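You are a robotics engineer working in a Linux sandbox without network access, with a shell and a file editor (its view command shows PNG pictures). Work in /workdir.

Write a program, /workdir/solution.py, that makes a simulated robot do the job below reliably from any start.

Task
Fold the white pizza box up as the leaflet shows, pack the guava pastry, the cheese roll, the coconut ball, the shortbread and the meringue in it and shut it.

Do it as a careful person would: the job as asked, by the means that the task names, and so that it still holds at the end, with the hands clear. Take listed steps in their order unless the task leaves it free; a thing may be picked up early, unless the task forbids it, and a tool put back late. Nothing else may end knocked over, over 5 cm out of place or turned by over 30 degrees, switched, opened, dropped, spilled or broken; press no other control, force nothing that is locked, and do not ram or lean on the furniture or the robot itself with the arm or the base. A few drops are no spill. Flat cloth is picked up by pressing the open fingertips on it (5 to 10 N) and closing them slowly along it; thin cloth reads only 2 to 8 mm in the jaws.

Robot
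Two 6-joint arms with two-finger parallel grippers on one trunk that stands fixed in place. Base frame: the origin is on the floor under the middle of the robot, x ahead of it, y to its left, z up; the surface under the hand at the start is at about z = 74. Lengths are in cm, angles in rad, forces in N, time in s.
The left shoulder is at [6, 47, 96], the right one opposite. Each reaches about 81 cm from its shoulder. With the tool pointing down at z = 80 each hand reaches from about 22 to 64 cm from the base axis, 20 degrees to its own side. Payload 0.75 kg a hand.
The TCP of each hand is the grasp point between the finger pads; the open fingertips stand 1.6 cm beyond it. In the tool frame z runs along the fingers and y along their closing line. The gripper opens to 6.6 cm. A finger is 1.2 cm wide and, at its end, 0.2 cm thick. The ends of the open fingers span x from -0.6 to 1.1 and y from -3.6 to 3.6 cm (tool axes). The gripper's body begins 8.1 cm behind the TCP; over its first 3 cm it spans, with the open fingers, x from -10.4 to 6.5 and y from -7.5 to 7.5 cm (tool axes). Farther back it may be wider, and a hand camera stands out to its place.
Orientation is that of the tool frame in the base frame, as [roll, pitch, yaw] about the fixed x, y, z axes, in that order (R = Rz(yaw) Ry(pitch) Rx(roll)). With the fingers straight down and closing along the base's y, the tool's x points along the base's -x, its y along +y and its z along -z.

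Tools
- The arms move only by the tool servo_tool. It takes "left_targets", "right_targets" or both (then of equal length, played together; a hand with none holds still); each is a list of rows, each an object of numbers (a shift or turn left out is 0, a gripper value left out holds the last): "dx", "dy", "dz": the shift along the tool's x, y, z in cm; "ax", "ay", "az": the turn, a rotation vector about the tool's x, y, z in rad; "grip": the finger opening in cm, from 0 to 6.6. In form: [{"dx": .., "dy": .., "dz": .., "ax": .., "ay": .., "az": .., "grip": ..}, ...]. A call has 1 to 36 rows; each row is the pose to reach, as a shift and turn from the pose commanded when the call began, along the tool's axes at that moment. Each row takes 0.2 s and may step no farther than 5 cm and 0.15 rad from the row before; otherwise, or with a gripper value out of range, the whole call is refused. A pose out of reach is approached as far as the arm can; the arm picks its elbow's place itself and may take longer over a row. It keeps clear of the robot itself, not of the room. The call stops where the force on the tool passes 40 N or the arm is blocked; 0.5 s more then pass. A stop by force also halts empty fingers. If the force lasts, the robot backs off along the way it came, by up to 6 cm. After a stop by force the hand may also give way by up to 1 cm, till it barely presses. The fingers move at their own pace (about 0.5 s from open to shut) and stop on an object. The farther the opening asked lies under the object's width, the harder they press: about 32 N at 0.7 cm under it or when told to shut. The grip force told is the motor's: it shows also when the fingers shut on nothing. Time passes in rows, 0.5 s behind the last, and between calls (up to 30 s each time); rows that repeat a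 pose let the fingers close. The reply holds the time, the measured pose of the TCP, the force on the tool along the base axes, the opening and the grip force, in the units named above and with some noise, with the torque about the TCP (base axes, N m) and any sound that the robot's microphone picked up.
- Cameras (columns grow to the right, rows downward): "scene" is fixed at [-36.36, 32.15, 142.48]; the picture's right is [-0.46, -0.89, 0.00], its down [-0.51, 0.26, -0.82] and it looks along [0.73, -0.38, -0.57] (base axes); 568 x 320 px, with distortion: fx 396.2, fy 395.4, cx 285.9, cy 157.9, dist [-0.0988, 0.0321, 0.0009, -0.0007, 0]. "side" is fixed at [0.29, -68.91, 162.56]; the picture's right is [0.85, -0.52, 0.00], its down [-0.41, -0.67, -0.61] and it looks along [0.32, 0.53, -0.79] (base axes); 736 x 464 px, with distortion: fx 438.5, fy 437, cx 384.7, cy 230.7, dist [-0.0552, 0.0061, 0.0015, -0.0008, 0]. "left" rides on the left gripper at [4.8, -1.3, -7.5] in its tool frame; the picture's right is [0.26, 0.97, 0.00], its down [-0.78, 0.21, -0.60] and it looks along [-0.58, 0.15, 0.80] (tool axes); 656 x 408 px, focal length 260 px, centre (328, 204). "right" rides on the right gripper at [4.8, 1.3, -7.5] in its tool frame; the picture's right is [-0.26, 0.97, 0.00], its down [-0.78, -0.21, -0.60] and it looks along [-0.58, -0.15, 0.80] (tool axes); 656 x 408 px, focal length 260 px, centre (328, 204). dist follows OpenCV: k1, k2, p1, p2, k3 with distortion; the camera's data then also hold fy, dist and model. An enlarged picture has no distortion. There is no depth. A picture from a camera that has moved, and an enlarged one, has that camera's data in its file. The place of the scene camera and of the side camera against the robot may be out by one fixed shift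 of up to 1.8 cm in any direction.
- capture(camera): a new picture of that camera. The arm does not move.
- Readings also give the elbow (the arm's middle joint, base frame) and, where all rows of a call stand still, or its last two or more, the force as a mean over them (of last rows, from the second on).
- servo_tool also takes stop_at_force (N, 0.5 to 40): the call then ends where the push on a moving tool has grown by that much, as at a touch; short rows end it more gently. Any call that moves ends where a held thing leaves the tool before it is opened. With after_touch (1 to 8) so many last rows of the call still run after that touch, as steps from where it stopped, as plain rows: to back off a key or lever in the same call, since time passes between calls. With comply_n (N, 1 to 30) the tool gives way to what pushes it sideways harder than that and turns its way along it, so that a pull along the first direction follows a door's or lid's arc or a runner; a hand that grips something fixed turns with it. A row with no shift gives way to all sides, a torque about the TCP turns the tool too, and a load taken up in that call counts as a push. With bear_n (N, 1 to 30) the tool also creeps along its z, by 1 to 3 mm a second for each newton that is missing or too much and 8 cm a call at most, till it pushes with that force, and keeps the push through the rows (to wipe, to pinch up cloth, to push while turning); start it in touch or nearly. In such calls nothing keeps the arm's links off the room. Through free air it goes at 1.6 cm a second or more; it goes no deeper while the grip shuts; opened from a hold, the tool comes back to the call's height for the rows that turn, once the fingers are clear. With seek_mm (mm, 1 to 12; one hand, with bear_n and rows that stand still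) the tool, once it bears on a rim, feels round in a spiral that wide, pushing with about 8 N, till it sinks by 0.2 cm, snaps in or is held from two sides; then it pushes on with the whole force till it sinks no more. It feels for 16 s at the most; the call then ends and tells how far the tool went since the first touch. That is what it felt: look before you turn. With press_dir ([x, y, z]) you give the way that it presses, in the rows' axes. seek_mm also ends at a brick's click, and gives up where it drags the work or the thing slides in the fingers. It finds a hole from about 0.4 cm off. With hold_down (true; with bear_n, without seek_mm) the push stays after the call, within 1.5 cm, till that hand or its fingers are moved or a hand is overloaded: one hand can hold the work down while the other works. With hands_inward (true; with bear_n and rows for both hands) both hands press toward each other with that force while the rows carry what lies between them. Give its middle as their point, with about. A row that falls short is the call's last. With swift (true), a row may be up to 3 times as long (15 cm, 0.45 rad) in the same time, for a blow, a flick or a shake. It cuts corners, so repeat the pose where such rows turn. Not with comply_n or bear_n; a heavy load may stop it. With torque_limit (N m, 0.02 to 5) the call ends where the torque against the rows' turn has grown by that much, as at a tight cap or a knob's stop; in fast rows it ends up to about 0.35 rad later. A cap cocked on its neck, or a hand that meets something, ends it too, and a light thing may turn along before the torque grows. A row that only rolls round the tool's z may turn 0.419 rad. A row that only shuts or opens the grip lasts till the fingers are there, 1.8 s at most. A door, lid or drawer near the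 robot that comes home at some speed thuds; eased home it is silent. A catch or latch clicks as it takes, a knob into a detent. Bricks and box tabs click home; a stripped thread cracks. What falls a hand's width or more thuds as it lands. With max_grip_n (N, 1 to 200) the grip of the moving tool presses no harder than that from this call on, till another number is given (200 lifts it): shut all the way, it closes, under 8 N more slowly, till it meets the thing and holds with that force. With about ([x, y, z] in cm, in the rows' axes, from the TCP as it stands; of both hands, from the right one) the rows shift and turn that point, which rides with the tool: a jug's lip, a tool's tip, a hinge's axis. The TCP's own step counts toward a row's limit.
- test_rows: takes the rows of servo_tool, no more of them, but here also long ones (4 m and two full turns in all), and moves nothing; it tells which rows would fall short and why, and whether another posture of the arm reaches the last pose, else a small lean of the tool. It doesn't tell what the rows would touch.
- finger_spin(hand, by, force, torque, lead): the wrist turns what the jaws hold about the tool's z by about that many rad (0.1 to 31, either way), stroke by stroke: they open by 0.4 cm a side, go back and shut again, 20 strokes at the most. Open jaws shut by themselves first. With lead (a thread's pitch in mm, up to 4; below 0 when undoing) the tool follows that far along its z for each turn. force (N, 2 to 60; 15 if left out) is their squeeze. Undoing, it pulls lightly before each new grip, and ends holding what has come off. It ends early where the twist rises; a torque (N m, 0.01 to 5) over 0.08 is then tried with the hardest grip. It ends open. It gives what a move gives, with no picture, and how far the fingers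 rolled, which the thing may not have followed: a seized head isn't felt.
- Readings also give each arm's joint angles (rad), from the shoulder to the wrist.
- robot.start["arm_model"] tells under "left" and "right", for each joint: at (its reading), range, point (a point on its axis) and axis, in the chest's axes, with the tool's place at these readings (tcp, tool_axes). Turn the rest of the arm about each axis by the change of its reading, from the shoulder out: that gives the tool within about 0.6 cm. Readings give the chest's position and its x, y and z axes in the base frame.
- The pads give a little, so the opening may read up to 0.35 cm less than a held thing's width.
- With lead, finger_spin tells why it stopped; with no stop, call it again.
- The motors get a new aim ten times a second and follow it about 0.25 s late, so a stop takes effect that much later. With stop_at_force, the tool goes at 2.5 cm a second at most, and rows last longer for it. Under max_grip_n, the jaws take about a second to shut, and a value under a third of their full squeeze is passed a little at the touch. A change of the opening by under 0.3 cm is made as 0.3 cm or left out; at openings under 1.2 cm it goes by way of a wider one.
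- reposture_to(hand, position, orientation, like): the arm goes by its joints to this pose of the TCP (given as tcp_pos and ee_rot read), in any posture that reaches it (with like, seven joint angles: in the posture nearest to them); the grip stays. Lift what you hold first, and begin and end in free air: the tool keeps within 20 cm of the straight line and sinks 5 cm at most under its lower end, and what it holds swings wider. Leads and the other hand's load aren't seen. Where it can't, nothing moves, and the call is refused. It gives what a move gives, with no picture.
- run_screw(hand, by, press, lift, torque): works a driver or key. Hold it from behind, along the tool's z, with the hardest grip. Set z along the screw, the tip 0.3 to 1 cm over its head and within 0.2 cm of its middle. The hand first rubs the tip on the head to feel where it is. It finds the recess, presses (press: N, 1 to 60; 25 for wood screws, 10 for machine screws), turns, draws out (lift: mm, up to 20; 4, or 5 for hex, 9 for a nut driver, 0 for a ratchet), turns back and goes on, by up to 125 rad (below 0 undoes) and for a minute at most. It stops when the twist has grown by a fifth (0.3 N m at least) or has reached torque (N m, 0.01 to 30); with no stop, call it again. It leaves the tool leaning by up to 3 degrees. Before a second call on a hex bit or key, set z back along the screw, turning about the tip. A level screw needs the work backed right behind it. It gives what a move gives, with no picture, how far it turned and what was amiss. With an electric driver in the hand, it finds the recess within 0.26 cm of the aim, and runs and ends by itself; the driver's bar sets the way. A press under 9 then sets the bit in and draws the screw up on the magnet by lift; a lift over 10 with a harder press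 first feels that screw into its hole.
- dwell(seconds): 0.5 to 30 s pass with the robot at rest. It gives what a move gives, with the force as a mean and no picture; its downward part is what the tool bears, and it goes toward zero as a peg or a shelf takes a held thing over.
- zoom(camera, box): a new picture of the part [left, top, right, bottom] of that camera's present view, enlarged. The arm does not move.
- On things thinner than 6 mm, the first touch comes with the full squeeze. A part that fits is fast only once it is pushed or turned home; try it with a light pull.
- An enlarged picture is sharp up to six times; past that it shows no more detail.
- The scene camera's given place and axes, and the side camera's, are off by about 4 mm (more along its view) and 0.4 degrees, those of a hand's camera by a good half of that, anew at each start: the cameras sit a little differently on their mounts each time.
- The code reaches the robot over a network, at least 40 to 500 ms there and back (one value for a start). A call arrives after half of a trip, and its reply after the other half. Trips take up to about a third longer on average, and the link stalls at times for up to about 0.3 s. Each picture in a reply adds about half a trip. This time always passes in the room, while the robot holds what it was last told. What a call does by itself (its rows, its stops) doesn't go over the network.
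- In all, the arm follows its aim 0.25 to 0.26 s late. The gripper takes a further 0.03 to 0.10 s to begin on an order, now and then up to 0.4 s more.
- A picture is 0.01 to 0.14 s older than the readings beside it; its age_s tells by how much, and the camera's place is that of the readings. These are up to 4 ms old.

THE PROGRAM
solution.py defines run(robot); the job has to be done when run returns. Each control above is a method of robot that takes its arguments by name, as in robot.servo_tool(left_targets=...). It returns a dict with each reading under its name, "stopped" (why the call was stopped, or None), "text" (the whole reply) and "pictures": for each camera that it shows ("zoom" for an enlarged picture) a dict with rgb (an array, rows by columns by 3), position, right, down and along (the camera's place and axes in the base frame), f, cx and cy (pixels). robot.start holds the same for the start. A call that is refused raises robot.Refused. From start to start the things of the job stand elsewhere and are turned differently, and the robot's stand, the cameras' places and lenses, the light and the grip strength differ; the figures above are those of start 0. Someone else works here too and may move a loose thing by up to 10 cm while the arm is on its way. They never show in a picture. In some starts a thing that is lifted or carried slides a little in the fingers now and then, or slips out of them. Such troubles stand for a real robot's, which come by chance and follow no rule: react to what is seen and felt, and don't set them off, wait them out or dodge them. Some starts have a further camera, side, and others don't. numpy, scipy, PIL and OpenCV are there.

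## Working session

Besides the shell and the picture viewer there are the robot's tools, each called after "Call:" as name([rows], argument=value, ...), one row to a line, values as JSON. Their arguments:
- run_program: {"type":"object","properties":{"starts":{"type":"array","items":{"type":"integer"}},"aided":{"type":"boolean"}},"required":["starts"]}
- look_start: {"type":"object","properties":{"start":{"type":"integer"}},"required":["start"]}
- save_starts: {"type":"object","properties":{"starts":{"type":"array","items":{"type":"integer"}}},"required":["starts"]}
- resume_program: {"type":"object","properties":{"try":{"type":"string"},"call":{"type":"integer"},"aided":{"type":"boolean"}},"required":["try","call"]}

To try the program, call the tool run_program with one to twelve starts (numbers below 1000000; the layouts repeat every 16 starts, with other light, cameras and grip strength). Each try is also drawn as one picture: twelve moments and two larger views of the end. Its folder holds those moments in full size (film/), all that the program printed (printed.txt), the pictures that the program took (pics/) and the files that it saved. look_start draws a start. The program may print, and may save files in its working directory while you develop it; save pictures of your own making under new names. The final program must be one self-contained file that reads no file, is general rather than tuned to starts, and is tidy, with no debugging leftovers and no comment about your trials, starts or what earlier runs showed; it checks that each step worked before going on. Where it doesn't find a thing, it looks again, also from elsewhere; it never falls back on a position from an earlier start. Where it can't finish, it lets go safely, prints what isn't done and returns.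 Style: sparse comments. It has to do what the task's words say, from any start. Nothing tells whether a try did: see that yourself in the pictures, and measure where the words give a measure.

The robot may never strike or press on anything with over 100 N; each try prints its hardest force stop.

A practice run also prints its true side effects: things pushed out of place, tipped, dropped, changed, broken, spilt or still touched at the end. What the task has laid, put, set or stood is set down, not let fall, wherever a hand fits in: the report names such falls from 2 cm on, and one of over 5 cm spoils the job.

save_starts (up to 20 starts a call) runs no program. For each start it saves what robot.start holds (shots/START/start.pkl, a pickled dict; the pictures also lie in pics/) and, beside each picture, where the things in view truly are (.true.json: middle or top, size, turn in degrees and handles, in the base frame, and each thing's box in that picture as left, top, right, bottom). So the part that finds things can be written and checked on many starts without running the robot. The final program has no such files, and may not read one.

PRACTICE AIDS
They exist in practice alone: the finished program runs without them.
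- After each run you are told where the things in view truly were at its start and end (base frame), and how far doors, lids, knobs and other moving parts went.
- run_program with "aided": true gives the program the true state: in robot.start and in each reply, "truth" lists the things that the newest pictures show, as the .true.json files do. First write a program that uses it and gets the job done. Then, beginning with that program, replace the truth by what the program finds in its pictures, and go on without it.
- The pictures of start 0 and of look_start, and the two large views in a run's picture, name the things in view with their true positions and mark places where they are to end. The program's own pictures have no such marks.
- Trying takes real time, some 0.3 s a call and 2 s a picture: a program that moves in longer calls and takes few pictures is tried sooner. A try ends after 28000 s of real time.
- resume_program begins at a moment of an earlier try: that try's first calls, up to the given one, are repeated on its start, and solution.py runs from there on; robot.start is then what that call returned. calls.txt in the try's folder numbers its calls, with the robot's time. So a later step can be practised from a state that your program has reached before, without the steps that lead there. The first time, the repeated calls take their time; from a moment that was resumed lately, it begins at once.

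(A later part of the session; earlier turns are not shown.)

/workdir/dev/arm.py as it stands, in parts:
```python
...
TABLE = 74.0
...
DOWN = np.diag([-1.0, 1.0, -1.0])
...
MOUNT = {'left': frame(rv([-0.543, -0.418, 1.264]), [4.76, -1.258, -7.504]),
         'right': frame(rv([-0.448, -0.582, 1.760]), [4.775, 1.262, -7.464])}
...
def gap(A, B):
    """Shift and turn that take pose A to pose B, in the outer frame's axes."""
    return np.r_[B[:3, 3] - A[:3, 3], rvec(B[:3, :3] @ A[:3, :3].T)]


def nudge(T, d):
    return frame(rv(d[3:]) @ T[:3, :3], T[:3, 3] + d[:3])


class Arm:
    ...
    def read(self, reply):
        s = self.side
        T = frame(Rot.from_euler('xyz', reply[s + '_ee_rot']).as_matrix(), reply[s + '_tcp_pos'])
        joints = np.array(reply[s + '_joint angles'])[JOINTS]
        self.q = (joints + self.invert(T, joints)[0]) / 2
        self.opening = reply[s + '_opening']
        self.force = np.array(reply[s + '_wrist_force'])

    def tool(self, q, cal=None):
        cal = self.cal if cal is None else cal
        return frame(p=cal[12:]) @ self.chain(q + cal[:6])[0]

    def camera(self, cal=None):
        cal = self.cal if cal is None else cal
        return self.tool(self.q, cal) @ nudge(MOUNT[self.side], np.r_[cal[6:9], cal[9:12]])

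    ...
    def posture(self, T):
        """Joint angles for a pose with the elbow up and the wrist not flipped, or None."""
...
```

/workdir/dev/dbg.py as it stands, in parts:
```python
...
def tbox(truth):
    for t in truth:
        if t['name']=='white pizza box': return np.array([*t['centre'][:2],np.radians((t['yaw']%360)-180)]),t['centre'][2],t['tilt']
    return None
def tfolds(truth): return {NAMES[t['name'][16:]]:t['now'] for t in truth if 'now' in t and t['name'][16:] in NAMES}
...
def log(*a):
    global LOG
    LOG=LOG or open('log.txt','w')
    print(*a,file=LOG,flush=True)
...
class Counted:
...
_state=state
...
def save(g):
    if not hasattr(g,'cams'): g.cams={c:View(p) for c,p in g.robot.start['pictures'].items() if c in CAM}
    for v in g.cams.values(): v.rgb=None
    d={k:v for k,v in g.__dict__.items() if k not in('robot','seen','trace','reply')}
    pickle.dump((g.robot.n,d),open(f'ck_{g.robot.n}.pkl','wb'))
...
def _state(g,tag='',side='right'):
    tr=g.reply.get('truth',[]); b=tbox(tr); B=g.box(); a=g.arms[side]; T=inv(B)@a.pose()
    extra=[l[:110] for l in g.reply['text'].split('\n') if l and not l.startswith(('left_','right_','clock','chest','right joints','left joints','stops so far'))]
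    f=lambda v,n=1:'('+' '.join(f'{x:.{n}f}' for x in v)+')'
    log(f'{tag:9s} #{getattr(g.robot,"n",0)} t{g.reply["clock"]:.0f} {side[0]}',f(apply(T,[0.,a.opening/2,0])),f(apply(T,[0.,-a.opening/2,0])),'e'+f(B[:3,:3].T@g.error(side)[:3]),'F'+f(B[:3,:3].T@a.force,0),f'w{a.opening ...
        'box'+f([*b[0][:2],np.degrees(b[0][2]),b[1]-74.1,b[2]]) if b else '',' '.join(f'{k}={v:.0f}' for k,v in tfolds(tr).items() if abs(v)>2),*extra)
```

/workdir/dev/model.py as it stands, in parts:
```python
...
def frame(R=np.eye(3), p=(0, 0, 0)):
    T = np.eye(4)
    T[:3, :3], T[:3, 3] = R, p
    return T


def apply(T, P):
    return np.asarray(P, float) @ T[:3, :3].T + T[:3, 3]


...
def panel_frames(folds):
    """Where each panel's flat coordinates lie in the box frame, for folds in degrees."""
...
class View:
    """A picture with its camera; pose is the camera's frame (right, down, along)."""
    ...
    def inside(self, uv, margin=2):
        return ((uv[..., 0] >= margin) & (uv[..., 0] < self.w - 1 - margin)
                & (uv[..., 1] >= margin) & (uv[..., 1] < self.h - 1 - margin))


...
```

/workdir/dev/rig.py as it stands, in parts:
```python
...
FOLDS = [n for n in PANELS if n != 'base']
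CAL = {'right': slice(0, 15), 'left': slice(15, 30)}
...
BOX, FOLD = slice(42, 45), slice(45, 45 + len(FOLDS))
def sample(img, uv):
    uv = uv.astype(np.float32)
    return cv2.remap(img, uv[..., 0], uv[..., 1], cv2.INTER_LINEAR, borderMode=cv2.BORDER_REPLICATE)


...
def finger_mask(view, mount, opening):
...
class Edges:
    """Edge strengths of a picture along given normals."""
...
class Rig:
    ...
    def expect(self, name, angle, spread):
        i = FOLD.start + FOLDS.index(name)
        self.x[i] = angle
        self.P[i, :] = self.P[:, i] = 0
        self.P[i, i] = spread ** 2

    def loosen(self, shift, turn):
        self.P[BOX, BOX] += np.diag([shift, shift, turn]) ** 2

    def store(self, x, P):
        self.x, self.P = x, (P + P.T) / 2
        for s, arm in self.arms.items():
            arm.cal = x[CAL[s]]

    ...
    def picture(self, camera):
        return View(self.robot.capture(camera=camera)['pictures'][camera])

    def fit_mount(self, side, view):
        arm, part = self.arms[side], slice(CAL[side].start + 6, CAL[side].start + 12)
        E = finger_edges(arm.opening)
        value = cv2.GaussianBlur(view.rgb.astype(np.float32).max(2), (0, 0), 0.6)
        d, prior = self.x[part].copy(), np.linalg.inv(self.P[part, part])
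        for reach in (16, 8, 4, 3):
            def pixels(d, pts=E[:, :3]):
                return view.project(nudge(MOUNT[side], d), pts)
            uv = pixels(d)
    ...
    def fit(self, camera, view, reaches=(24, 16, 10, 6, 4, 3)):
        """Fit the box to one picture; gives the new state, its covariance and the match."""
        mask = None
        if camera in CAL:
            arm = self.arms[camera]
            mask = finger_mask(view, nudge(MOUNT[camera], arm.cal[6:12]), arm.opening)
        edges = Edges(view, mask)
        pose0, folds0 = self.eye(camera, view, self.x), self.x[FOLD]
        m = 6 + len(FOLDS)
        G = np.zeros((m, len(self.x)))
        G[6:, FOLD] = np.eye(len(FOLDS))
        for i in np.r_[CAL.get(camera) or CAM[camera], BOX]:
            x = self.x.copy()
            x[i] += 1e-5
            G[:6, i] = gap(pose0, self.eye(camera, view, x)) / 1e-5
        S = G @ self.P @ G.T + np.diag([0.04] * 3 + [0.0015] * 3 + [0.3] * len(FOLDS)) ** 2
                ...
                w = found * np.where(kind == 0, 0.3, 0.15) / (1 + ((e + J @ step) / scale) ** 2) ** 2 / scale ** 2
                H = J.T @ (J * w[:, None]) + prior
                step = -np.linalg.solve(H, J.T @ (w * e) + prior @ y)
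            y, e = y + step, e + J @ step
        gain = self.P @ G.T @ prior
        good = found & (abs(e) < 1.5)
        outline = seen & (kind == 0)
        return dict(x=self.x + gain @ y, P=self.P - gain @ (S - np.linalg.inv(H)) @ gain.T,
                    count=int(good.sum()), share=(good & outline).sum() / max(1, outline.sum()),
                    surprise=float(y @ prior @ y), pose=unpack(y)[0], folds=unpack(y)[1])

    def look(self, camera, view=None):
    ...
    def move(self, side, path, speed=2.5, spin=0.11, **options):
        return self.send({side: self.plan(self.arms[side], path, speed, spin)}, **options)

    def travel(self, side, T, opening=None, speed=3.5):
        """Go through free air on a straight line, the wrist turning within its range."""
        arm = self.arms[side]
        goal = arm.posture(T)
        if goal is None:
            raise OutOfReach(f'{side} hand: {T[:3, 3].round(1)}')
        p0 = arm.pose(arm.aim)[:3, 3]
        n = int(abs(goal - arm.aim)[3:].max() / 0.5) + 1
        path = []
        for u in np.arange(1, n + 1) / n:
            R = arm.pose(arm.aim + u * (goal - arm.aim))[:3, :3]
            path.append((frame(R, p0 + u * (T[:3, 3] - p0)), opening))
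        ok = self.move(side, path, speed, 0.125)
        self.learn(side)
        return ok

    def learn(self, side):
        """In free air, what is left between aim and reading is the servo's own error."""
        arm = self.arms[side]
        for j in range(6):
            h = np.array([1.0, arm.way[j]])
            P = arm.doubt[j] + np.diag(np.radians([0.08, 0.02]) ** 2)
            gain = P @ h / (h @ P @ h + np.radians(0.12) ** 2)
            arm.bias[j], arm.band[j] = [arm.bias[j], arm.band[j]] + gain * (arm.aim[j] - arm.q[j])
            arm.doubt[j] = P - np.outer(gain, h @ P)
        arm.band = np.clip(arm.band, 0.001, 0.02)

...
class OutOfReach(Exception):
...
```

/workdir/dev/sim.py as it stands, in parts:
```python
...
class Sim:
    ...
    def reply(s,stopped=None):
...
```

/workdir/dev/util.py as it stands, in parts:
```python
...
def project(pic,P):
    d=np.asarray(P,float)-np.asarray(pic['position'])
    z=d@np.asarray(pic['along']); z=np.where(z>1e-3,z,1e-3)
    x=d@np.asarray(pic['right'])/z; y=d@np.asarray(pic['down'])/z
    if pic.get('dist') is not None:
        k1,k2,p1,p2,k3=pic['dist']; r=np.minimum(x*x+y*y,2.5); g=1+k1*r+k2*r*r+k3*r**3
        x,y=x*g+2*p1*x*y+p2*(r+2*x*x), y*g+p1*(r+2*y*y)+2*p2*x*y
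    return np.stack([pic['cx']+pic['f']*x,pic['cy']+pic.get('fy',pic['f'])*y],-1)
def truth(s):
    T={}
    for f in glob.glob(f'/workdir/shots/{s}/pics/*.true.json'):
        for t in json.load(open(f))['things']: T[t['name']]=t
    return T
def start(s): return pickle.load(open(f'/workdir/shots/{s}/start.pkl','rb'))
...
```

View /workdir/runs/026_start11/film.png

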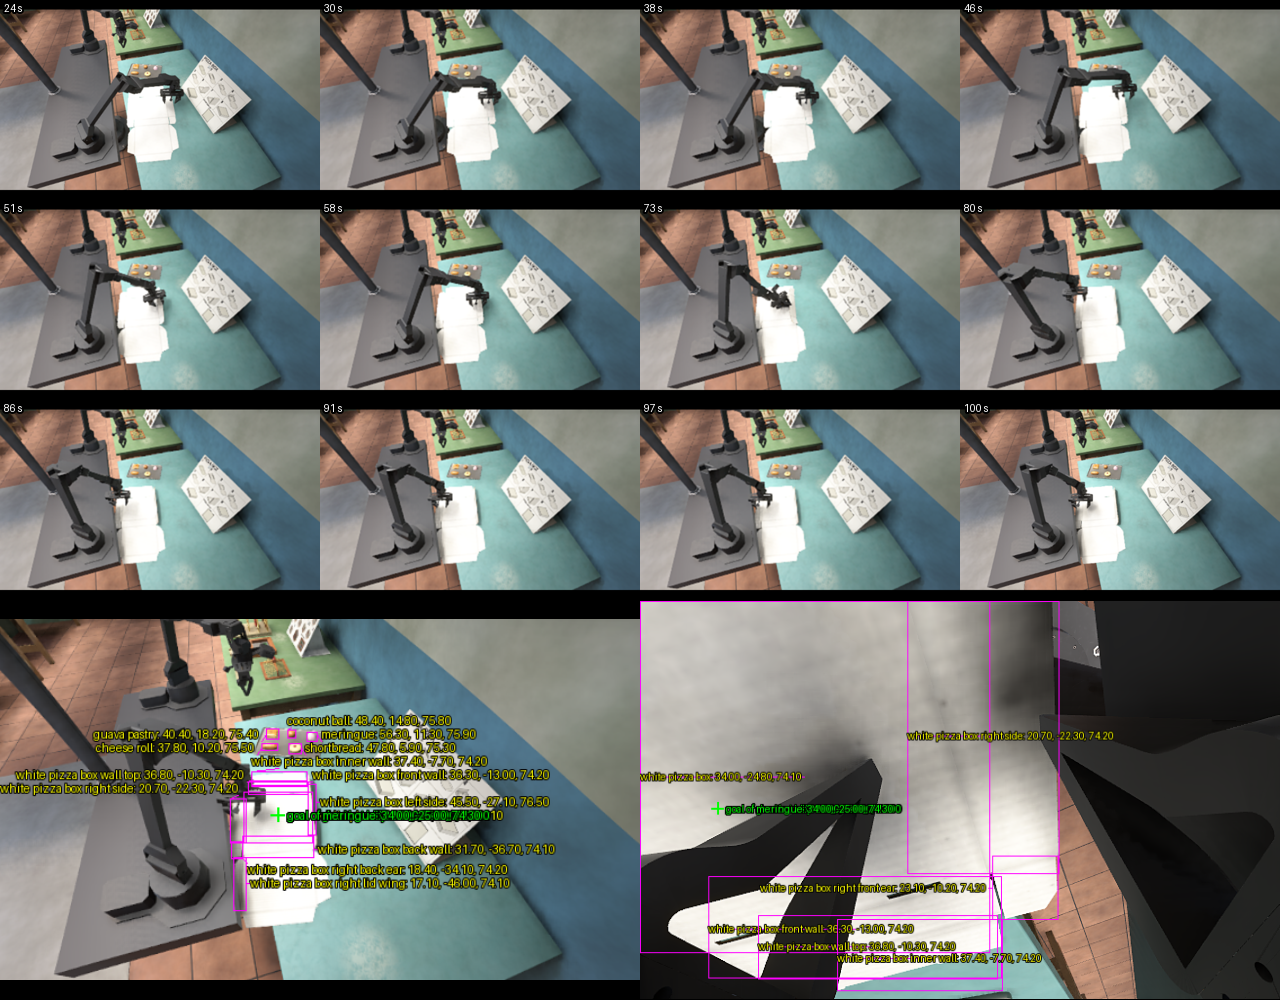

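```bash
cd /workdir; python - <<'E'
import sys; sys.path.insert(0,'dev')
from util import *
ims=[cv2.resize(start(s)['pictures']['right']['rgb'],(328,204),interpolation=cv2.INTER_AREA) for s in range(16)]
Image.fromarray(np.vstack([np.hstack(ims[i:i+4]) for i in range(0,16,4)])).save('v.png')
for s in range(16):
    st=start(s); print(s,st['right_tcp_pos'],st['left_tcp_pos'],st['pictures']['right']['rgb'].shape,round(st['pictures']['right']['f']))
E
```

```text
0 [34.6, -6.12, 96.49] [42.17, 27.78, 100.5] (408, 656, 3) 260
1 [33.06, -12.28, 99.45] [35.75, 21.76, 102.63] (408, 656, 3) 260
2 [31.89, -15.21, 103.37] [33.53, 11.29, 103.26] (408, 656, 3) 260
3 [38.23, -16.53, 96.45] [32.36, 14.2, 100.36] (408, 656, 3) 260
4 [39.07, -14.33, 96.42] [36.66, 20.06, 99.39] (408, 656, 3) 260
5 [37.79, -17.61, 99.52] [27.45, 9.07, 105.99] (408, 656, 3) 260
6 [40.75, -31.78, 98.95] [34.29, 8.64, 103.98] (408, 656, 3) 260
7 [37.4, -18.46, 101.2] [33.28, 11.91, 103.24] (408, 656, 3) 260
8 [34.83, -4.61, 97.89] [41.0, 38.48, 106.16] (408, 656, 3) 260
9 [36.06, -21.08, 103.92] [34.72, 6.19, 96.65] (408, 656, 3) 260
10 [32.94, -12.61, 98.86] [33.69, 70.51, 105.56] (408, 656, 3) 260
11 [32.12, -14.64, 100.22] [33.25, 12.1, 102.55] (408, 656, 3) 260
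12 [37.91, -17.3, 98.57] [31.5, 72.61, 98.79] (408, 656, 3) 260
13 [40.4, -22.54, 100.62] [33.21, 12.14, 98.24] (408, 656, 3) 260
14 [37.78, -30.53, 100.23] [34.67, 6.27, 100.01] (408, 656, 3) 260
15 [34.21, -8.49, 100.7] [37.4, 18.68, 100.94] (408, 656, 3) 260
```

View /workdir/v.png

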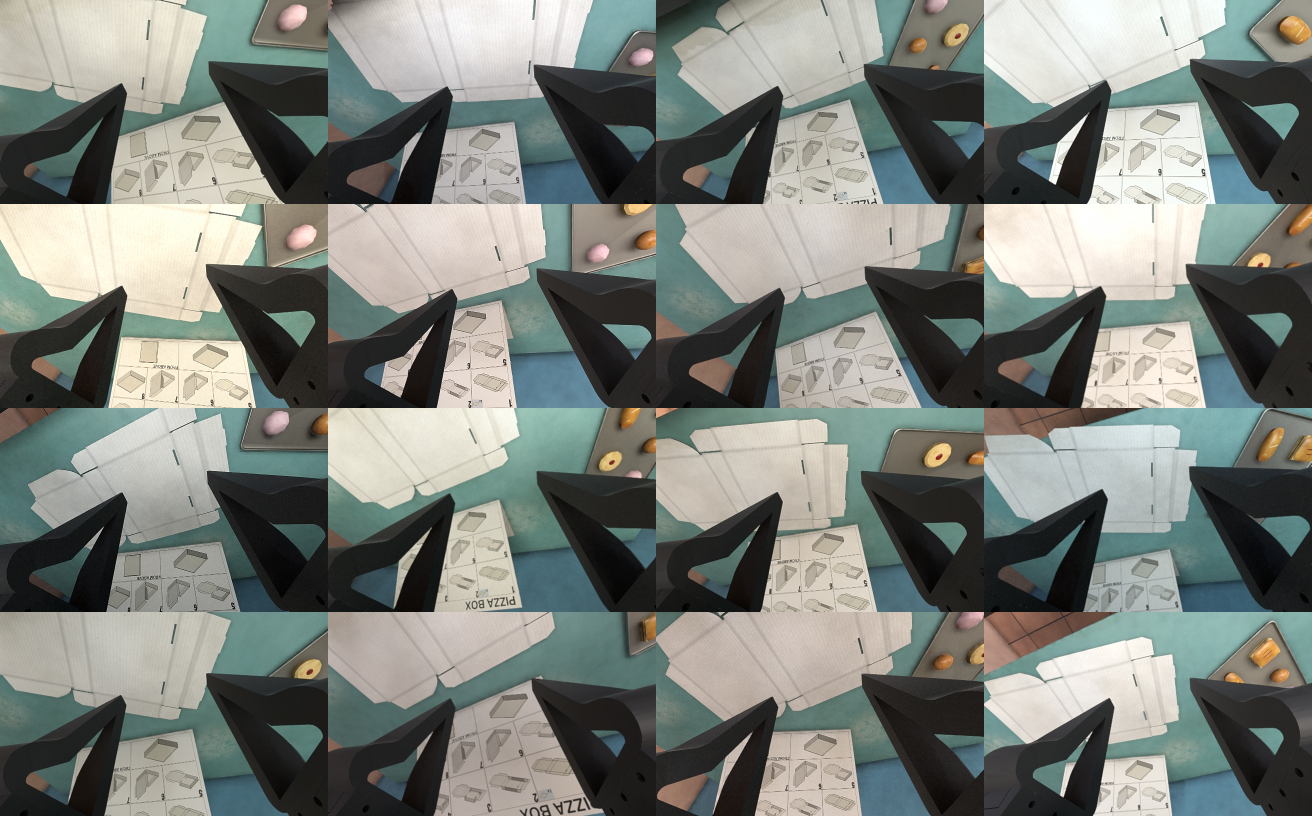

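```bash
cd /workdir
cat > dev/scene.py <<'E'
from rig import *

CELL = 0.5
GRID = np.stack(np.meshgrid(np.arange(5, 90, CELL), np.arange(-100, 60, CELL), indexing='ij'), -1)


def balanced(view):
    """The picture scaled so that the white card reads 1 in each colour."""
    rgb = cv2.GaussianBlur(view.rgb.astype(np.float32), (0, 0), 1.0)
    low = rgb.min(2)
    bright = (low > np.percentile(low, 90)) & (low < 250)
    return rgb / np.maximum(np.median(rgb[bright], 0) if bright.sum() > 500 else np.full(3, 255.0), 60)


def surfaces(view):
    """Masks of white card and of the bare teal table."""
    r, g, b = np.moveaxis(balanced(view), 2, 0)
    low, high = np.minimum(np.minimum(r, g), b), np.maximum(np.maximum(r, g), b)
    return (low > 0.55) & (low > 0.82 * high), (g > 0.17) & (r < 0.8 * g) & (b < 1.16 * g) & (b > 0.75 * g)


def on_table(view, pose, masks, z=TABLE):
    """Picture masks laid out on the table's grid."""
    P = np.dstack([GRID, np.full(GRID.shape[:2], z)])
    uv = view.project(pose, P)
    seen = view.inside(uv) & ((P - pose[:3, 3]) @ pose[:3, 2] > 3)
    return [seen & (sample(m.astype(np.float32), uv) > 0.5) for m in masks]


def locate(rig, camera, view, turns):
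    """Best place and turn for the box's outline in one picture, and how well it matches."""
    pose, box = rig.box() @ rig.eye(camera, view, rig.x), rig.box()
    white, _ = surfaces(view)
    free = ~rig.hidden(camera, view).astype(bool)
    white, free = on_table(view, pose, [white & free, free])
    vote = np.pad(np.where(white, 1.0, -1.0) * free, 100).astype(np.float32)
    F, eye, best = panel_frames(rig.folds), pose[:3, 3], (-np.inf,)
    for turn in turns:
        shape = np.zeros((201, 201), np.uint8)
        for name, (_, _, _, poly) in PANELS.items():
            P = apply(box @ frame(rv(UP * turn)) @ F[name], np.c_[poly, np.zeros(len(poly))])
            P = eye + (P - eye) * ((eye[2] - TABLE) / np.maximum(eye[2] - P[:, 2:], 3))
            cv2.fillPoly(shape, [np.round((P - box[:3, 3])[:, 1::-1] / CELL + 100).astype(np.int32)], 1)
        rim = cv2.dilate(shape, np.ones((7, 7), np.uint8)) - shape
        score = cv2.matchTemplate(vote, shape.astype(np.float32) - 1.5 * rim, cv2.TM_CCORR)
        i = np.unravel_index(score.argmax(), score.shape)
        best = max(best, (score[i] * CELL ** 2, *GRID[i], rig.x[BOX][2] + turn))
    return np.array(best[1:]), best[0]
E
python - <<'E'
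import re
p='/workdir/dev/rig.py'; s=open(p).read()
s=s.replace('''        mask = None
        if camera in CAL:
            arm = self.arms[camera]
            mask = finger_mask(view, nudge(MOUNT[camera], arm.cal[6:12]), arm.opening)
        edges = Edges(view, mask)
''','''        edges = Edges(view, self.hidden(camera, view))
''')
s=s.replace('''    def fit_mount(self''','''    def hidden(self, camera, view):
        if camera not in CAL:
            return np.zeros((view.h, view.w), np.uint8)
        arm = self.arms[camera]
        return finger_mask(view, nudge(MOUNT[camera], arm.cal[6:12]), arm.opening)

    def fit_mount(self''')
open(p,'w').write(s)
E
cat > exp/find.py <<'E'
import sys; sys.path[:0]=['/workdir/dev']
from dbg import *
from scene import *
import util,types
ims=[]
for s in range(16):
    st=util.start(s); g=Rig(types.SimpleNamespace(start=st)); v=View(st['pictures']['right']); t=time.time()
    g.fit_mount('right',v); g.x[BOX]=[38,-25,0]
    b,sc=locate(g,'right',v,np.radians(np.arange(-45,46,3))); g.x[BOX]=b; t=time.time()-t
    ok=g.look('right',v); f=g.seen[1]; T=util.truth(s)['white pizza box']
    print(s,round(sc),b[:2]-T['centre'][:2],round(np.degrees(b[2])-(T['yaw']%360-180)),ok,f['count'],round(f['share'],2),round(f['surprise']),g.x[BOX][:2]-T['centre'][:2],round(t,1))
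    w,te=surfaces(v); im=(v.rgb*0.6).astype(np.uint8); im[w]=(255,255,255); im[te]=(0,200,0); ims.append(cv2.resize(im,(246,153),interpolation=cv2.INTER_AREA))
Image.fromarray(np.vstack([np.hstack(ims[i:i+4]) for i in range(0,16,4)])).save('v.png')
E
python exp/find.py
```

```text
Traceback (most recent call last):
  File "/workdir/exp/find.py", line 9, in <module>
    b,sc=locate(g,'right',v,np.radians(np.arange(-45,46,3))); g.x[BOX]=b; t=time.time()-t
         ~~~~~~^^^^^^^^^^^^^^^^^^^^^^^^^^^^^^^^^^^^^^^^^^^^^
  File "/workdir/dev/scene.py", line 45, in locate
    score = cv2.matchTemplate(vote, shape.astype(np.float32) - 1.5 * rim, cv2.TM_CCORR)
cv2.error: OpenCV(4.12.0) /io/opencv/modules/imgproc/src/templmatch.cpp:1168: error: (-215:Assertion failed) (depth == CV_8U || depth == CV_32F) && type == _templ.type() && _img.dims() <= 2 in function 'matchTemplate'
```

View /workdir/v.png

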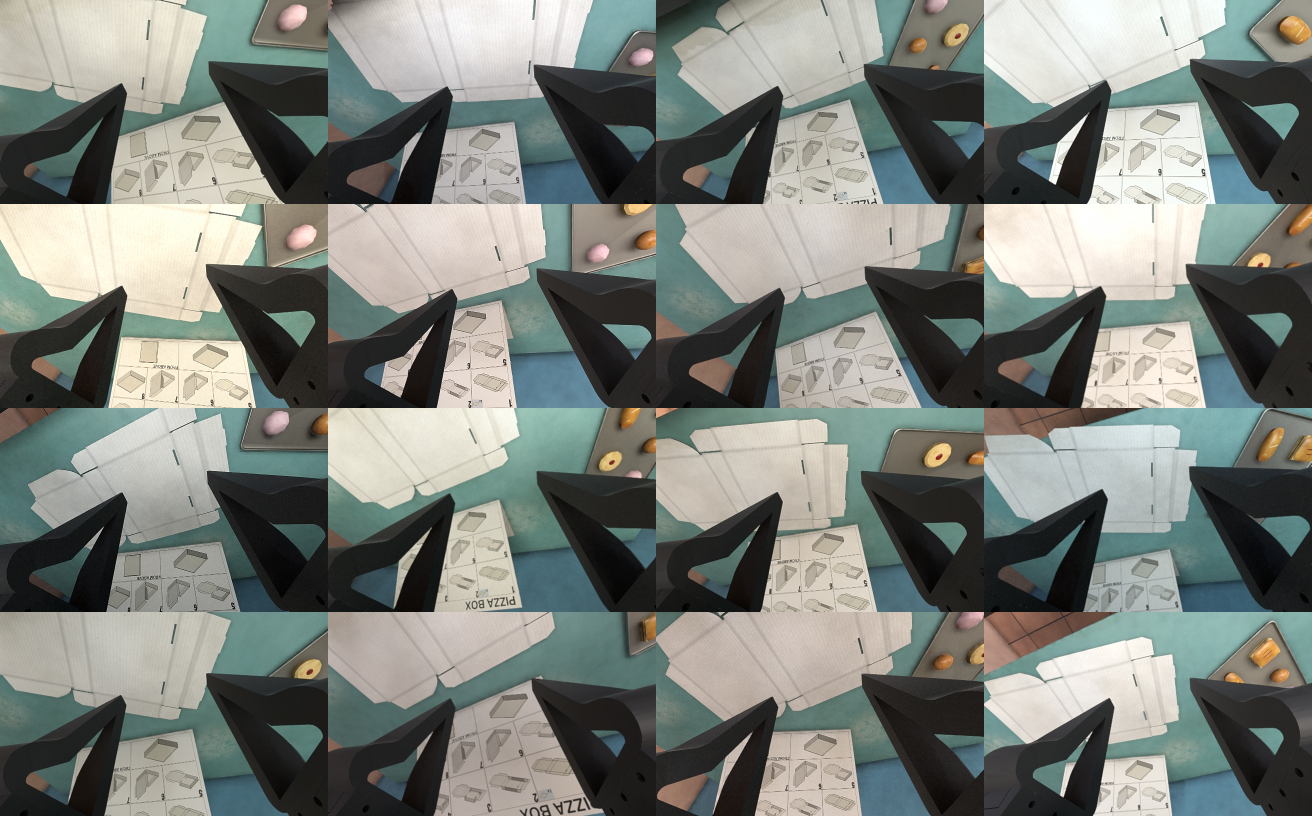

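```bash
cd /workdir; sed -i 's/shape.astype(np.float32) - 1.5 \* rim, cv2.TM_CCORR/(shape - 1.5 * rim).astype(np.float32), cv2.TM_CCORR/' dev/scene.py; python exp/find.py
```

```text
0 1374 [39.3 15.1] 32 False 83 0.28 0 [39.3 15.1] 0.2
1 1330 [-0.5  1.3] 2 True 200 0.94 1 [-0.19  0.08] 0.2
2 1454 [ 2.1 -3.2] -1 True 294 0.97 6 [ 1.  -0.3] 0.2
3 1187 [39.2  1.3] 4 False 80 0.22 1 [39.2  1.3] 0.2
4 1267 [1.4 6.5] 0 False 105 0.47 1 [1.4 6.5] 0.2
5 1223 [-2.7  3.2] -7 True 214 0.96 9 [-1.35 -0.21] 0.2
6 1178 [-1.1  0.3] 4 True 220 0.97 1 [-0.05 -0.12] 0.2
7 1327 [1.7 0.6] -1 True 235 0.97 3 [-0.22 -0.11] 0.2
8 1338 [3.1 2.2] 4 True 374 0.98 8 [-0.15  1.09] 0.2
9 1238 [-1.7  0.9] -1 True 248 0.98 1 [-0.54  0.12] 0.2
10 1443 [-0.6  0. ] 3 True 327 0.96 1 [0.66 0.06] 0.2
11 1541 [1.5 0.5] -3 True 364 0.98 5 [-1.16  0.1 ] 0.2
12 1236 [1.7 0.3] 1 True 234 0.94 3 [-0.49  0.12] 0.2
13 1152 [41.8 -1.5] 28 False 51 0.13 0 [41.8 -1.5] 0.2
14 1223 [-1.  -2.9] 1 True 244 0.97 7 [ 1.04 -0.12] 0.2
15 1368 [ 2.1 -1. ] 4 True 364 0.97 3 [1.57 0.83] 0.2
```

```bash
cd /workdir; python - <<'E'
p='/workdir/dev/scene.py'; s=open(p).read()
s=s.replace('''        rim = cv2.dilate(shape, np.ones((7, 7), np.uint8)) - shape
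        score = cv2.matchTemplate(vote, (shape - 1.5 * rim).astype(np.float32), cv2.TM_CCORR)
        i = np''','''        outer, inner = (cv2.morphologyEx(shape, op, np.ones((7, 7), np.uint8)) for op in (cv2.MORPH_DILATE, cv2.MORPH_ERODE))
        weight = (0.3 * shape + 2.0 * shape - inner - outer).astype(np.float32)
        score = cv2.matchTemplate(vote, weight, cv2.TM_CCORR) * (GRID[..., 0] < 60)
        i = np''')
open(p,'w').write(s)
E
python exp/find.py
```

```text
0 516 [-0.2  1.6] -4 True 218 0.93 2 [-1.42  0.21] 0.2
1 549 [-0.5  1.3] 2 True 200 0.94 1 [-0.19  0.08] 0.2
2 638 [ 1.1 -3.2] 2 True 294 0.97 6 [ 0.85 -0.1 ] 0.2
3 411 [-3.3  5.3] 10 False 18 0.11 0 [-3.3  5.3] 0.2
4 524 [-0.1  4. ] -3 True 219 0.97 13 [-1.55 -0.23] 0.2
5 473 [-2.7  3.7] -7 True 129 0.65 2 [-1.31  2.87] 0.2
6 531 [-1.1  0.3] 4 True 220 0.97 1 [-0.05 -0.12] 0.2
7 560 [1.2 0.6] -1 True 235 0.97 2 [-0.32 -0.08] 0.2
8 649 [3.1 2.2] 4 True 374 0.98 8 [-0.15  1.09] 0.2
9 547 [-1.7  0.9] -1 True 248 0.98 1 [-0.54  0.12] 0.2
10 642 [-0.6  0. ] 3 True 327 0.96 1 [0.66 0.06] 0.2
11 752 [2.  0.5] -3 True 364 0.98 6 [-1.06  0.1 ] 0.2
12 555 [1.7 0.3] -2 True 234 0.94 4 [-0.65  0.11] 0.2
13 480 [ 1.3 -3.5] 4 True 212 1.0 4 [ 0.67 -0.98] 0.2
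14 549 [-1.  -2.9] 1 True 244 0.97 7 [ 1.04 -0.12] 0.2
15 657 [ 2.6 -1. ] 4 True 364 0.97 3 [1.7  0.81] 0.2
```

```bash
cd /workdir; grep -ho "\[['\"].*$" runs/02[3-6]*/log.txt | cut -c1-400 | sort | uniq -c | sort -rn | head -12; cat runs/027*/log.txt | cut -c1-330 | head -8; sed -n 30,50p runs/026_start11/calls.txt | cut -c1-250
```

```text
     15 ['right hand out of reach, approached as far as the arm can: row 1 (row ']
      3 ['stopped in row 8 (right hand): the force on the tool passed its limit ']
      2 ['stopped in row 2 (right hand): the force on the tool passed its limit ']
      2 ['right hand out of reach, approached as far as the arm can: row 2 (row ', 'stopped in row 2 (right hand): the arm was blocked (arm near the robot']
      1 ['stopped in row 9 (right hand): the force on the tool passed its limit ']
      1 ['stopped in row 6 (right hand): the force on the tool passed its limit ']
      1 ['stopped in row 4 (right hand): the force on the tool passed its limit ']
      1 ['stopped in row 3 (right hand): the arm was blocked (arm near the robot']
      1 ['right hand out of reach, approached as far as the arm can: row 2 (row ']
      1 ["stopped in row 2 (right hand): the arm was blocked (hand on the robot'"]
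right hand would fall short: row 14, 15, 16, 17, 18, 19, 20, 21 (row 14: the arm would meet the robot's body; short by 0.6 cm and 0.0 rad; no clear posture reaches the last pose from here) ['stopped', 'text', 'right hand would fall short', 'pictures']
-10 0 0 21 right hand would fall short: row 14, 15, 16, 17, 18, 19, 20, 21 (row 14: the arm would meet the robot's body; short by 0.6 cm and 0.0 rad; no clear po
-10 90 0 21 right hand would fall short: row 11, 12, 13, 14, 15, 16, 17, 18, 19, 20, 21 (row 11: the arm would meet the robot's body; short by 1.3 cm and 0.0 rad;
-10 -90 0 20 right hand would fall short: row 11, 12, 13, 14, 15, 16, 17, 18, 19, 20 (row 11: the arm would meet the robot's body; short by 1.2 cm and 0.0 rad; no 
-10 180 0 21 right hand would fall short: row 14, 15, 16, 17, 18, 19, 20, 21 (row 14: the arm would meet the robot's body; short by 1.2 cm and 0.0 rad; no clear po
-10 90 20 21 right hand would fall short: row 13, 14, 15, 16, 17, 18, 19, 20, 21 (row 13: the arm would meet the robot's body; short by 0.8 cm and 0.0 rad; no clea
-25 0 0 21 right hand would fall short: row 11, 12, 13, 14, 15, 16, 17, 18, 19, 20, 21 (row 11: the arm would meet the robot's body; short by 0.5 cm and 0.0 rad;
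-25 90 0 21 right hand would fall short: row 9, 10, 11, 12, 13, 14, 15, 16, 17, 18, 19, 20, 21 (row 9: the arm would meet the robot's body; short by 0.4 cm and 0.
30 51.2 s servo_tool
31 53.0 s servo_tool
32 55.9 s servo_tool
33 56.0 s capture
34 58.5 s servo_tool
35 62.4 s servo_tool
36 66.0 s servo_tool
37 66.1 s capture
38 68.7 s servo_tool
39 72.7 s servo_tool
40 76.3 s servo_tool
41 76.3 s capture
42 77.6 s servo_tool
43 79.8 s servo_tool
44 79.8 s capture
45 80.7 s servo_tool
46 82.0 s servo_tool
47 83.2 s servo_tool
48 84.2 s servo_tool
49 84.2 s capture
50 85.6 s servo_tool
```

```bash
cd /workdir; cat > dev/hands.py <<'E'
from scene import *

WIDE = 6.6
PLATFORM = (17.0, 92.5)
BODY = np.array([(x, y, z) for x, y in ((-4.0, 7.5), (-4.0, -7.5), (3.0, 7.5), (3.0, -7.5), (6.0, 2.5), (6.0, -2.5))
                 for z in (-9.7, -12.7)] + [(x, y, -20.0) for x in (-3.5, 3.5) for y in (-3.5, 3.5)])


class Unfinished(Exception):
    pass


def upright(yaw=0.0, lean=0.0, toward=90.0):
    """Hand pointing down, turned by yaw; its top leans toward a compass direction (degrees)."""
    way = np.array([np.cos(np.radians(toward)), np.sin(np.radians(toward)), 0])
    return rv(np.cross(UP, way) * np.radians(lean)) @ rv(UP * np.radians(yaw)) @ DOWN


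def raised(T, by):
    return frame(p=by * UP) @ T


def off_platform(T):
    P = apply(T, BODY)
    return bool(((P[:, 0] > PLATFORM[0]) | (P[:, 2] > PLATFORM[1])).all())


class Hands(Rig):
    """Moving about over the table and keeping track of the box."""

    def __init__(self, robot):
        super().__init__(robot)
        self.shots = []
        self.mounted = set()

    def note(self, tag, side='right'):
        pass

    def reaches(self, side, T):
        return off_platform(T) and self.arms[side].posture(T) is not None

    def hop(self, side, T, opening=None, height=8.0):
        """Go to a pose by way of a height that clears the box's walls."""
        arm = self.arms[side]
        now = arm.pose(arm.aim)
        far = np.linalg.norm(gap(now, T) * [1, 1, 0, 4, 4, 4]) > 1.5
        before = [raised(now, TABLE + height - now[2, 3])] * bool(far and now[2, 3] < TABLE + height - 1.2)
        after = [raised(T, TABLE + height - T[2, 3])] * bool(far and T[2, 3] < TABLE + height - 1.2)
        for _ in range(3):
            if self.travel(side, before + after + [T], opening):
                return
            self.move(side, [(raised(arm.pose(arm.aim), 4), None)])
            before = []
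        raise Unfinished(f'the {side} hand is blocked')

    def shot(self, side):
        view = self.picture(side)
        if side not in self.mounted and self.arms[side].opening > 6 and self.fit_mount(side, view):
            self.mounted.add(side)
        return view

    def best_fit(self, side, view, guesses, reaches=(24, 16, 10, 6, 4, 3)):
        """Fit from each of several guesses of the state and keep the one that matches best."""
        x, best = self.x, None
        for guess in guesses:
            self.x = guess
            f = self.fit(side, view, reaches)
            if f and (best is None or f['score'] > best['score']):
                best = f
        self.x = x
        if best and best['count'] > 30 and best['share'] > 0.72:
            self.store(best['x'], best['P'])
            self.seen = (view, best)
            return True
        self.seen = (view, best)
        return False

    def variants(self, part, values):
        out = [self.x.copy() for _ in values]
        for x, value in zip(out, values):
            x[part] = value
        return out

    def search(self, side, view, turn=45):
        """Find the box anywhere in a picture."""
        x, P = self.x.copy(), self.P.copy()
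        place, _ = locate(self, side, view, np.radians(np.arange(-turn, turn + 1, 3)))
        self.P[BOX, :] = self.P[:, BOX] = 0
        self.loosen(3, 0.1)
        steps = [(0, 0, 0), (2, 0, 0.08), (-2, 0, -0.08), (0, 3, -0.08), (0, -3, 0.08), (2, -3, -0.12), (-2, 3, 0.12)]
        if self.best_fit(side, view, self.variants(BOX, place + steps), (40, 24, 16, 10, 6, 4, 3)) \
                and self.seen[1]['count'] > 80:
            return True
        self.store(x, P)
        return False

    def overview(self, side='right'):
        """Look for the box from high up, from several places if need be."""
        for x, y, yaw in ((30, -28, 0), (36, -18, 0), (32, -42, 0), (38, -30, 90), (26, -15, 0)):
            self.hop('right', frame(upright(yaw), (x, y, TABLE + 29)), WIDE, 29)
            if self.search('right', self.shot('right')):
                return
        raise Unfinished('the box is not to be seen')

    def see(self, side='right', name=None, angles=(), drift=1.0):
        """Update the box's place, and the angle of one fold, from the hand's camera."""
        view = self.shot(side)
        self.loosen(drift, 0.03 * drift)
        guesses = [self.x]
        if name:
            self.expect(name, angles[0], 12)
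            guesses = self.variants(FOLD.start + FOLDS.index(name), angles)
        if self.best_fit(side, view, guesses) or self.search(side, view, 21):
            return True
        self.overview()
        return False

    def stand_over(self, side, pose_of, opening=WIDE, height=8.0):
        """Go to a pose given in terms of the box, until a look from there confirms its place."""
        for _ in range(4):
            T = pose_of()
            self.hop(side, T, opening, height)
            if self.see(side) and np.linalg.norm(gap(T, pose_of())[:3]) < 1.5:
                return
        raise Unfinished('the box does not stay in its place')

    def survey(self):
        """Find the box, learn the right arm's errors on it and map the free part of the table."""
        self.x[BOX] = 38, -25, 0
        self.overview()
        middle = np.array([np.clip(self.x[BOX][0], 36, 41), np.clip(self.x[BOX][1], -32, -22), TABLE])
        for offset, yaw, lean, toward in (((0, -8, 22), 0, 15, 180), ((2, -14, 17), 90, 0, 0), ((-6, 2, 11), 90, 25, -20),
                                          ((4, 14, 16), -90, 15, 150), ((-2, 6, 10), 0, 0, 0)):
            self.hop('right', frame(upright(yaw, lean, toward), middle + offset), WIDE)
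            if self.see(drift=0.02):
                self.shots.append((self.seen[0], self.arms['right'].q.copy()))
            self.note('survey')
        self.map_table()

    def map_table(self):
        arm = self.arms['right']
        mount = nudge(MOUNT['right'], arm.cal[6:12])
        free = np.zeros(GRID.shape[:2], np.uint8)
        for view, q in self.shots:
            free |= on_table(view, arm.tool(q) @ mount, [surfaces(view)[1] & ~finger_mask(view, mount, WIDE).astype(bool)])[0]
        self.shots = []
        rows = free[:, (GRID[0, :, 1] > -70) & (GRID[0, :, 1] < 0)].sum(1) > 12
        self.table_edge = GRID[rows.argmax(), 0, 0]
        free[GRID[..., 0] < self.table_edge + 2] = 1
        for poly in self.outline(self.x[BOX]):
            cv2.fillPoly(free, [np.round((poly - GRID[0, 0])[:, ::-1] / CELL).astype(np.int32)], 1)
        free = cv2.morphologyEx(free, cv2.MORPH_CLOSE, np.ones((3, 3), np.uint8))
        count, label, stats, _ = cv2.connectedComponentsWithStats(1 - free)
        blocked = (stats[:, cv2.CC_STAT_AREA] * CELL ** 2 > 120)[label] & (label > 0)
        self.room = cv2.distanceTransform((~blocked).astype(np.uint8), cv2.DIST_L2, 5) * CELL

    def outline(self, place, folds=None):
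        F = panel_frames(folds or self.folds)
        B = frame(rv(UP * place[2]), [*place[:2], 0])
        return [apply(B @ F[n], np.c_[v[3], np.zeros(len(v[3]))])[:, :2] for n, v in PANELS.items()]
E
python - <<'E'
p='/workdir/dev/rig.py'; s=open(p).read()
a=s.index("    def travel("); b=s.index("    def learn(")
s=s[:a]+'''    def route(self, side, poses, opening=None):
        """Straight lines through free air, the wrist turning within its range."""
        arm = self.arms[side]
        path, q = [], arm.aim
        for T in poses:
            goal = arm.posture(T)
            if goal is None:
                raise OutOfReach(f'{side} hand: {T[:3, 3].round(1)}')
            p0 = arm.pose(q)[:3, 3]
            n = int(abs(goal - q)[3:].max() / 0.5) + 1
            for u in np.arange(1, n + 1) / n:
                path.append((frame(arm.pose(q + u * (goal - q))[:3, :3], p0 + u * (T[:3, 3] - p0)), opening))
            q = goal
        return path

    def travel(self, side, poses, opening=None, speed=3.8):
        ok = self.move(side, self.route(side, poses, opening), speed, 0.125)
        if ok:
            self.learn(side)
        return ok

'''+s[b:]
s=s.replace("count=int(good.sum()), share=","score=good.sum() - 1.5 * (seen & ~good).sum() - y @ prior @ y / 2,\n                    count=int(good.sum()), share=")
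open(p,'w').write(s)
E
cat > dev/trace.py <<'E'
from dbg import *
import dbg
def traced(cls):
    class T(cls):
        def note(s,tag,side='right'): dbg._state(s,tag,side); s.keep()
        def keep(s):
            if isinstance(s.robot,Counted):
                d={k:v for k,v in s.__dict__.items() if k not in('robot','seen','reply','shots')}
                pickle.dump((s.robot.n,d),open(f'ck_{s.robot.n}.pkl','wb'))
        def best_fit(s,side,view,guesses,*a):
            x0=s.x.copy(); P0=s.P.copy(); ok=super().best_fit(side,view,guesses,*a); f=s.seen[1]; tr=s.reply.get('truth',[]); b=tbox(tr); tf=tfolds(tr)
            if f:
                fo=dict(zip(FOLDS,f['x'][FOLD])); e=f['x'][BOX]-b[0] if b else np.zeros(3)
                log(f'   {"ok" if ok else "NO"} {side[0]} #{s.robot.n} n{f["count"]} s{f["share"]:.2f} u{f["surprise"]:.0f} at({f["x"][BOX][0]:.1f} {f["x"][BOX][1]:.1f} {np.degrees(f["x"][BOX][2]):.1f}) off({e[0]:.1f} {e[1]:.1f} {np.degrees(e[2]):.1f})',' '.join(f'{k}={v:.0f}'+(f'!{tf[k]:.0f}' if k in tf and abs(tf[k]-v)>3 else '') for k,v in fo.items() if abs(v-x0[FOLD][FOLDS.index(k)])>1.5 or P0[FOLD,FOLD][FOLDS.index(k)].max()>9 or abs(tf.get(k,v)-v)>3))
            else: log('   NO fit')
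            pickle.dump(dict(side=side,rgb=cv2.imencode('.jpg',view.rgb,[cv2.IMWRITE_JPEG_QUALITY,97])[1],K=view.K,x=x0,P=P0,q=s.arms[side].q,w=s.arms[side].opening,truth=tr,guesses=guesses),open(f'look_{s.robot.n}.pkl','wb'))
            return ok
    return T
def guard(f):
    import traceback; t=time.time(); log('begin',time.strftime('%T'))
    try: f()
    except Exception: log(traceback.format_exc()[-900:])
    log('end',time.strftime('%T'),round(time.time()-t),'cpu',round(time.process_time()))
E
cat > solution.py <<'E'
import sys; sys.path.insert(0,'/workdir/dev')
from trace import *
from hands import *
def run(robot):
    g=traced(Hands)(Counted(robot))
    def go():
        g.survey(); pickle.dump((g.room,g.table_edge,g.x),open('map.pkl','wb')); log('edge',g.table_edge)
        for p,yaw in (((33,12,100),0),((42,14,92),-90)):
            g.hop('right',frame(upright(0),(32,-35,100)),6.6,26)
            g.hop('left',frame(upright(yaw),p),6.6,26); g.see('left',drift=.02); g.note('left','left')
    guard(go)
E
mv dev/trace.py dev/tracing.py; sed -i 's/from trace import/from tracing import/' solution.py; python -c "import solution"
```

```text
(no output)
```

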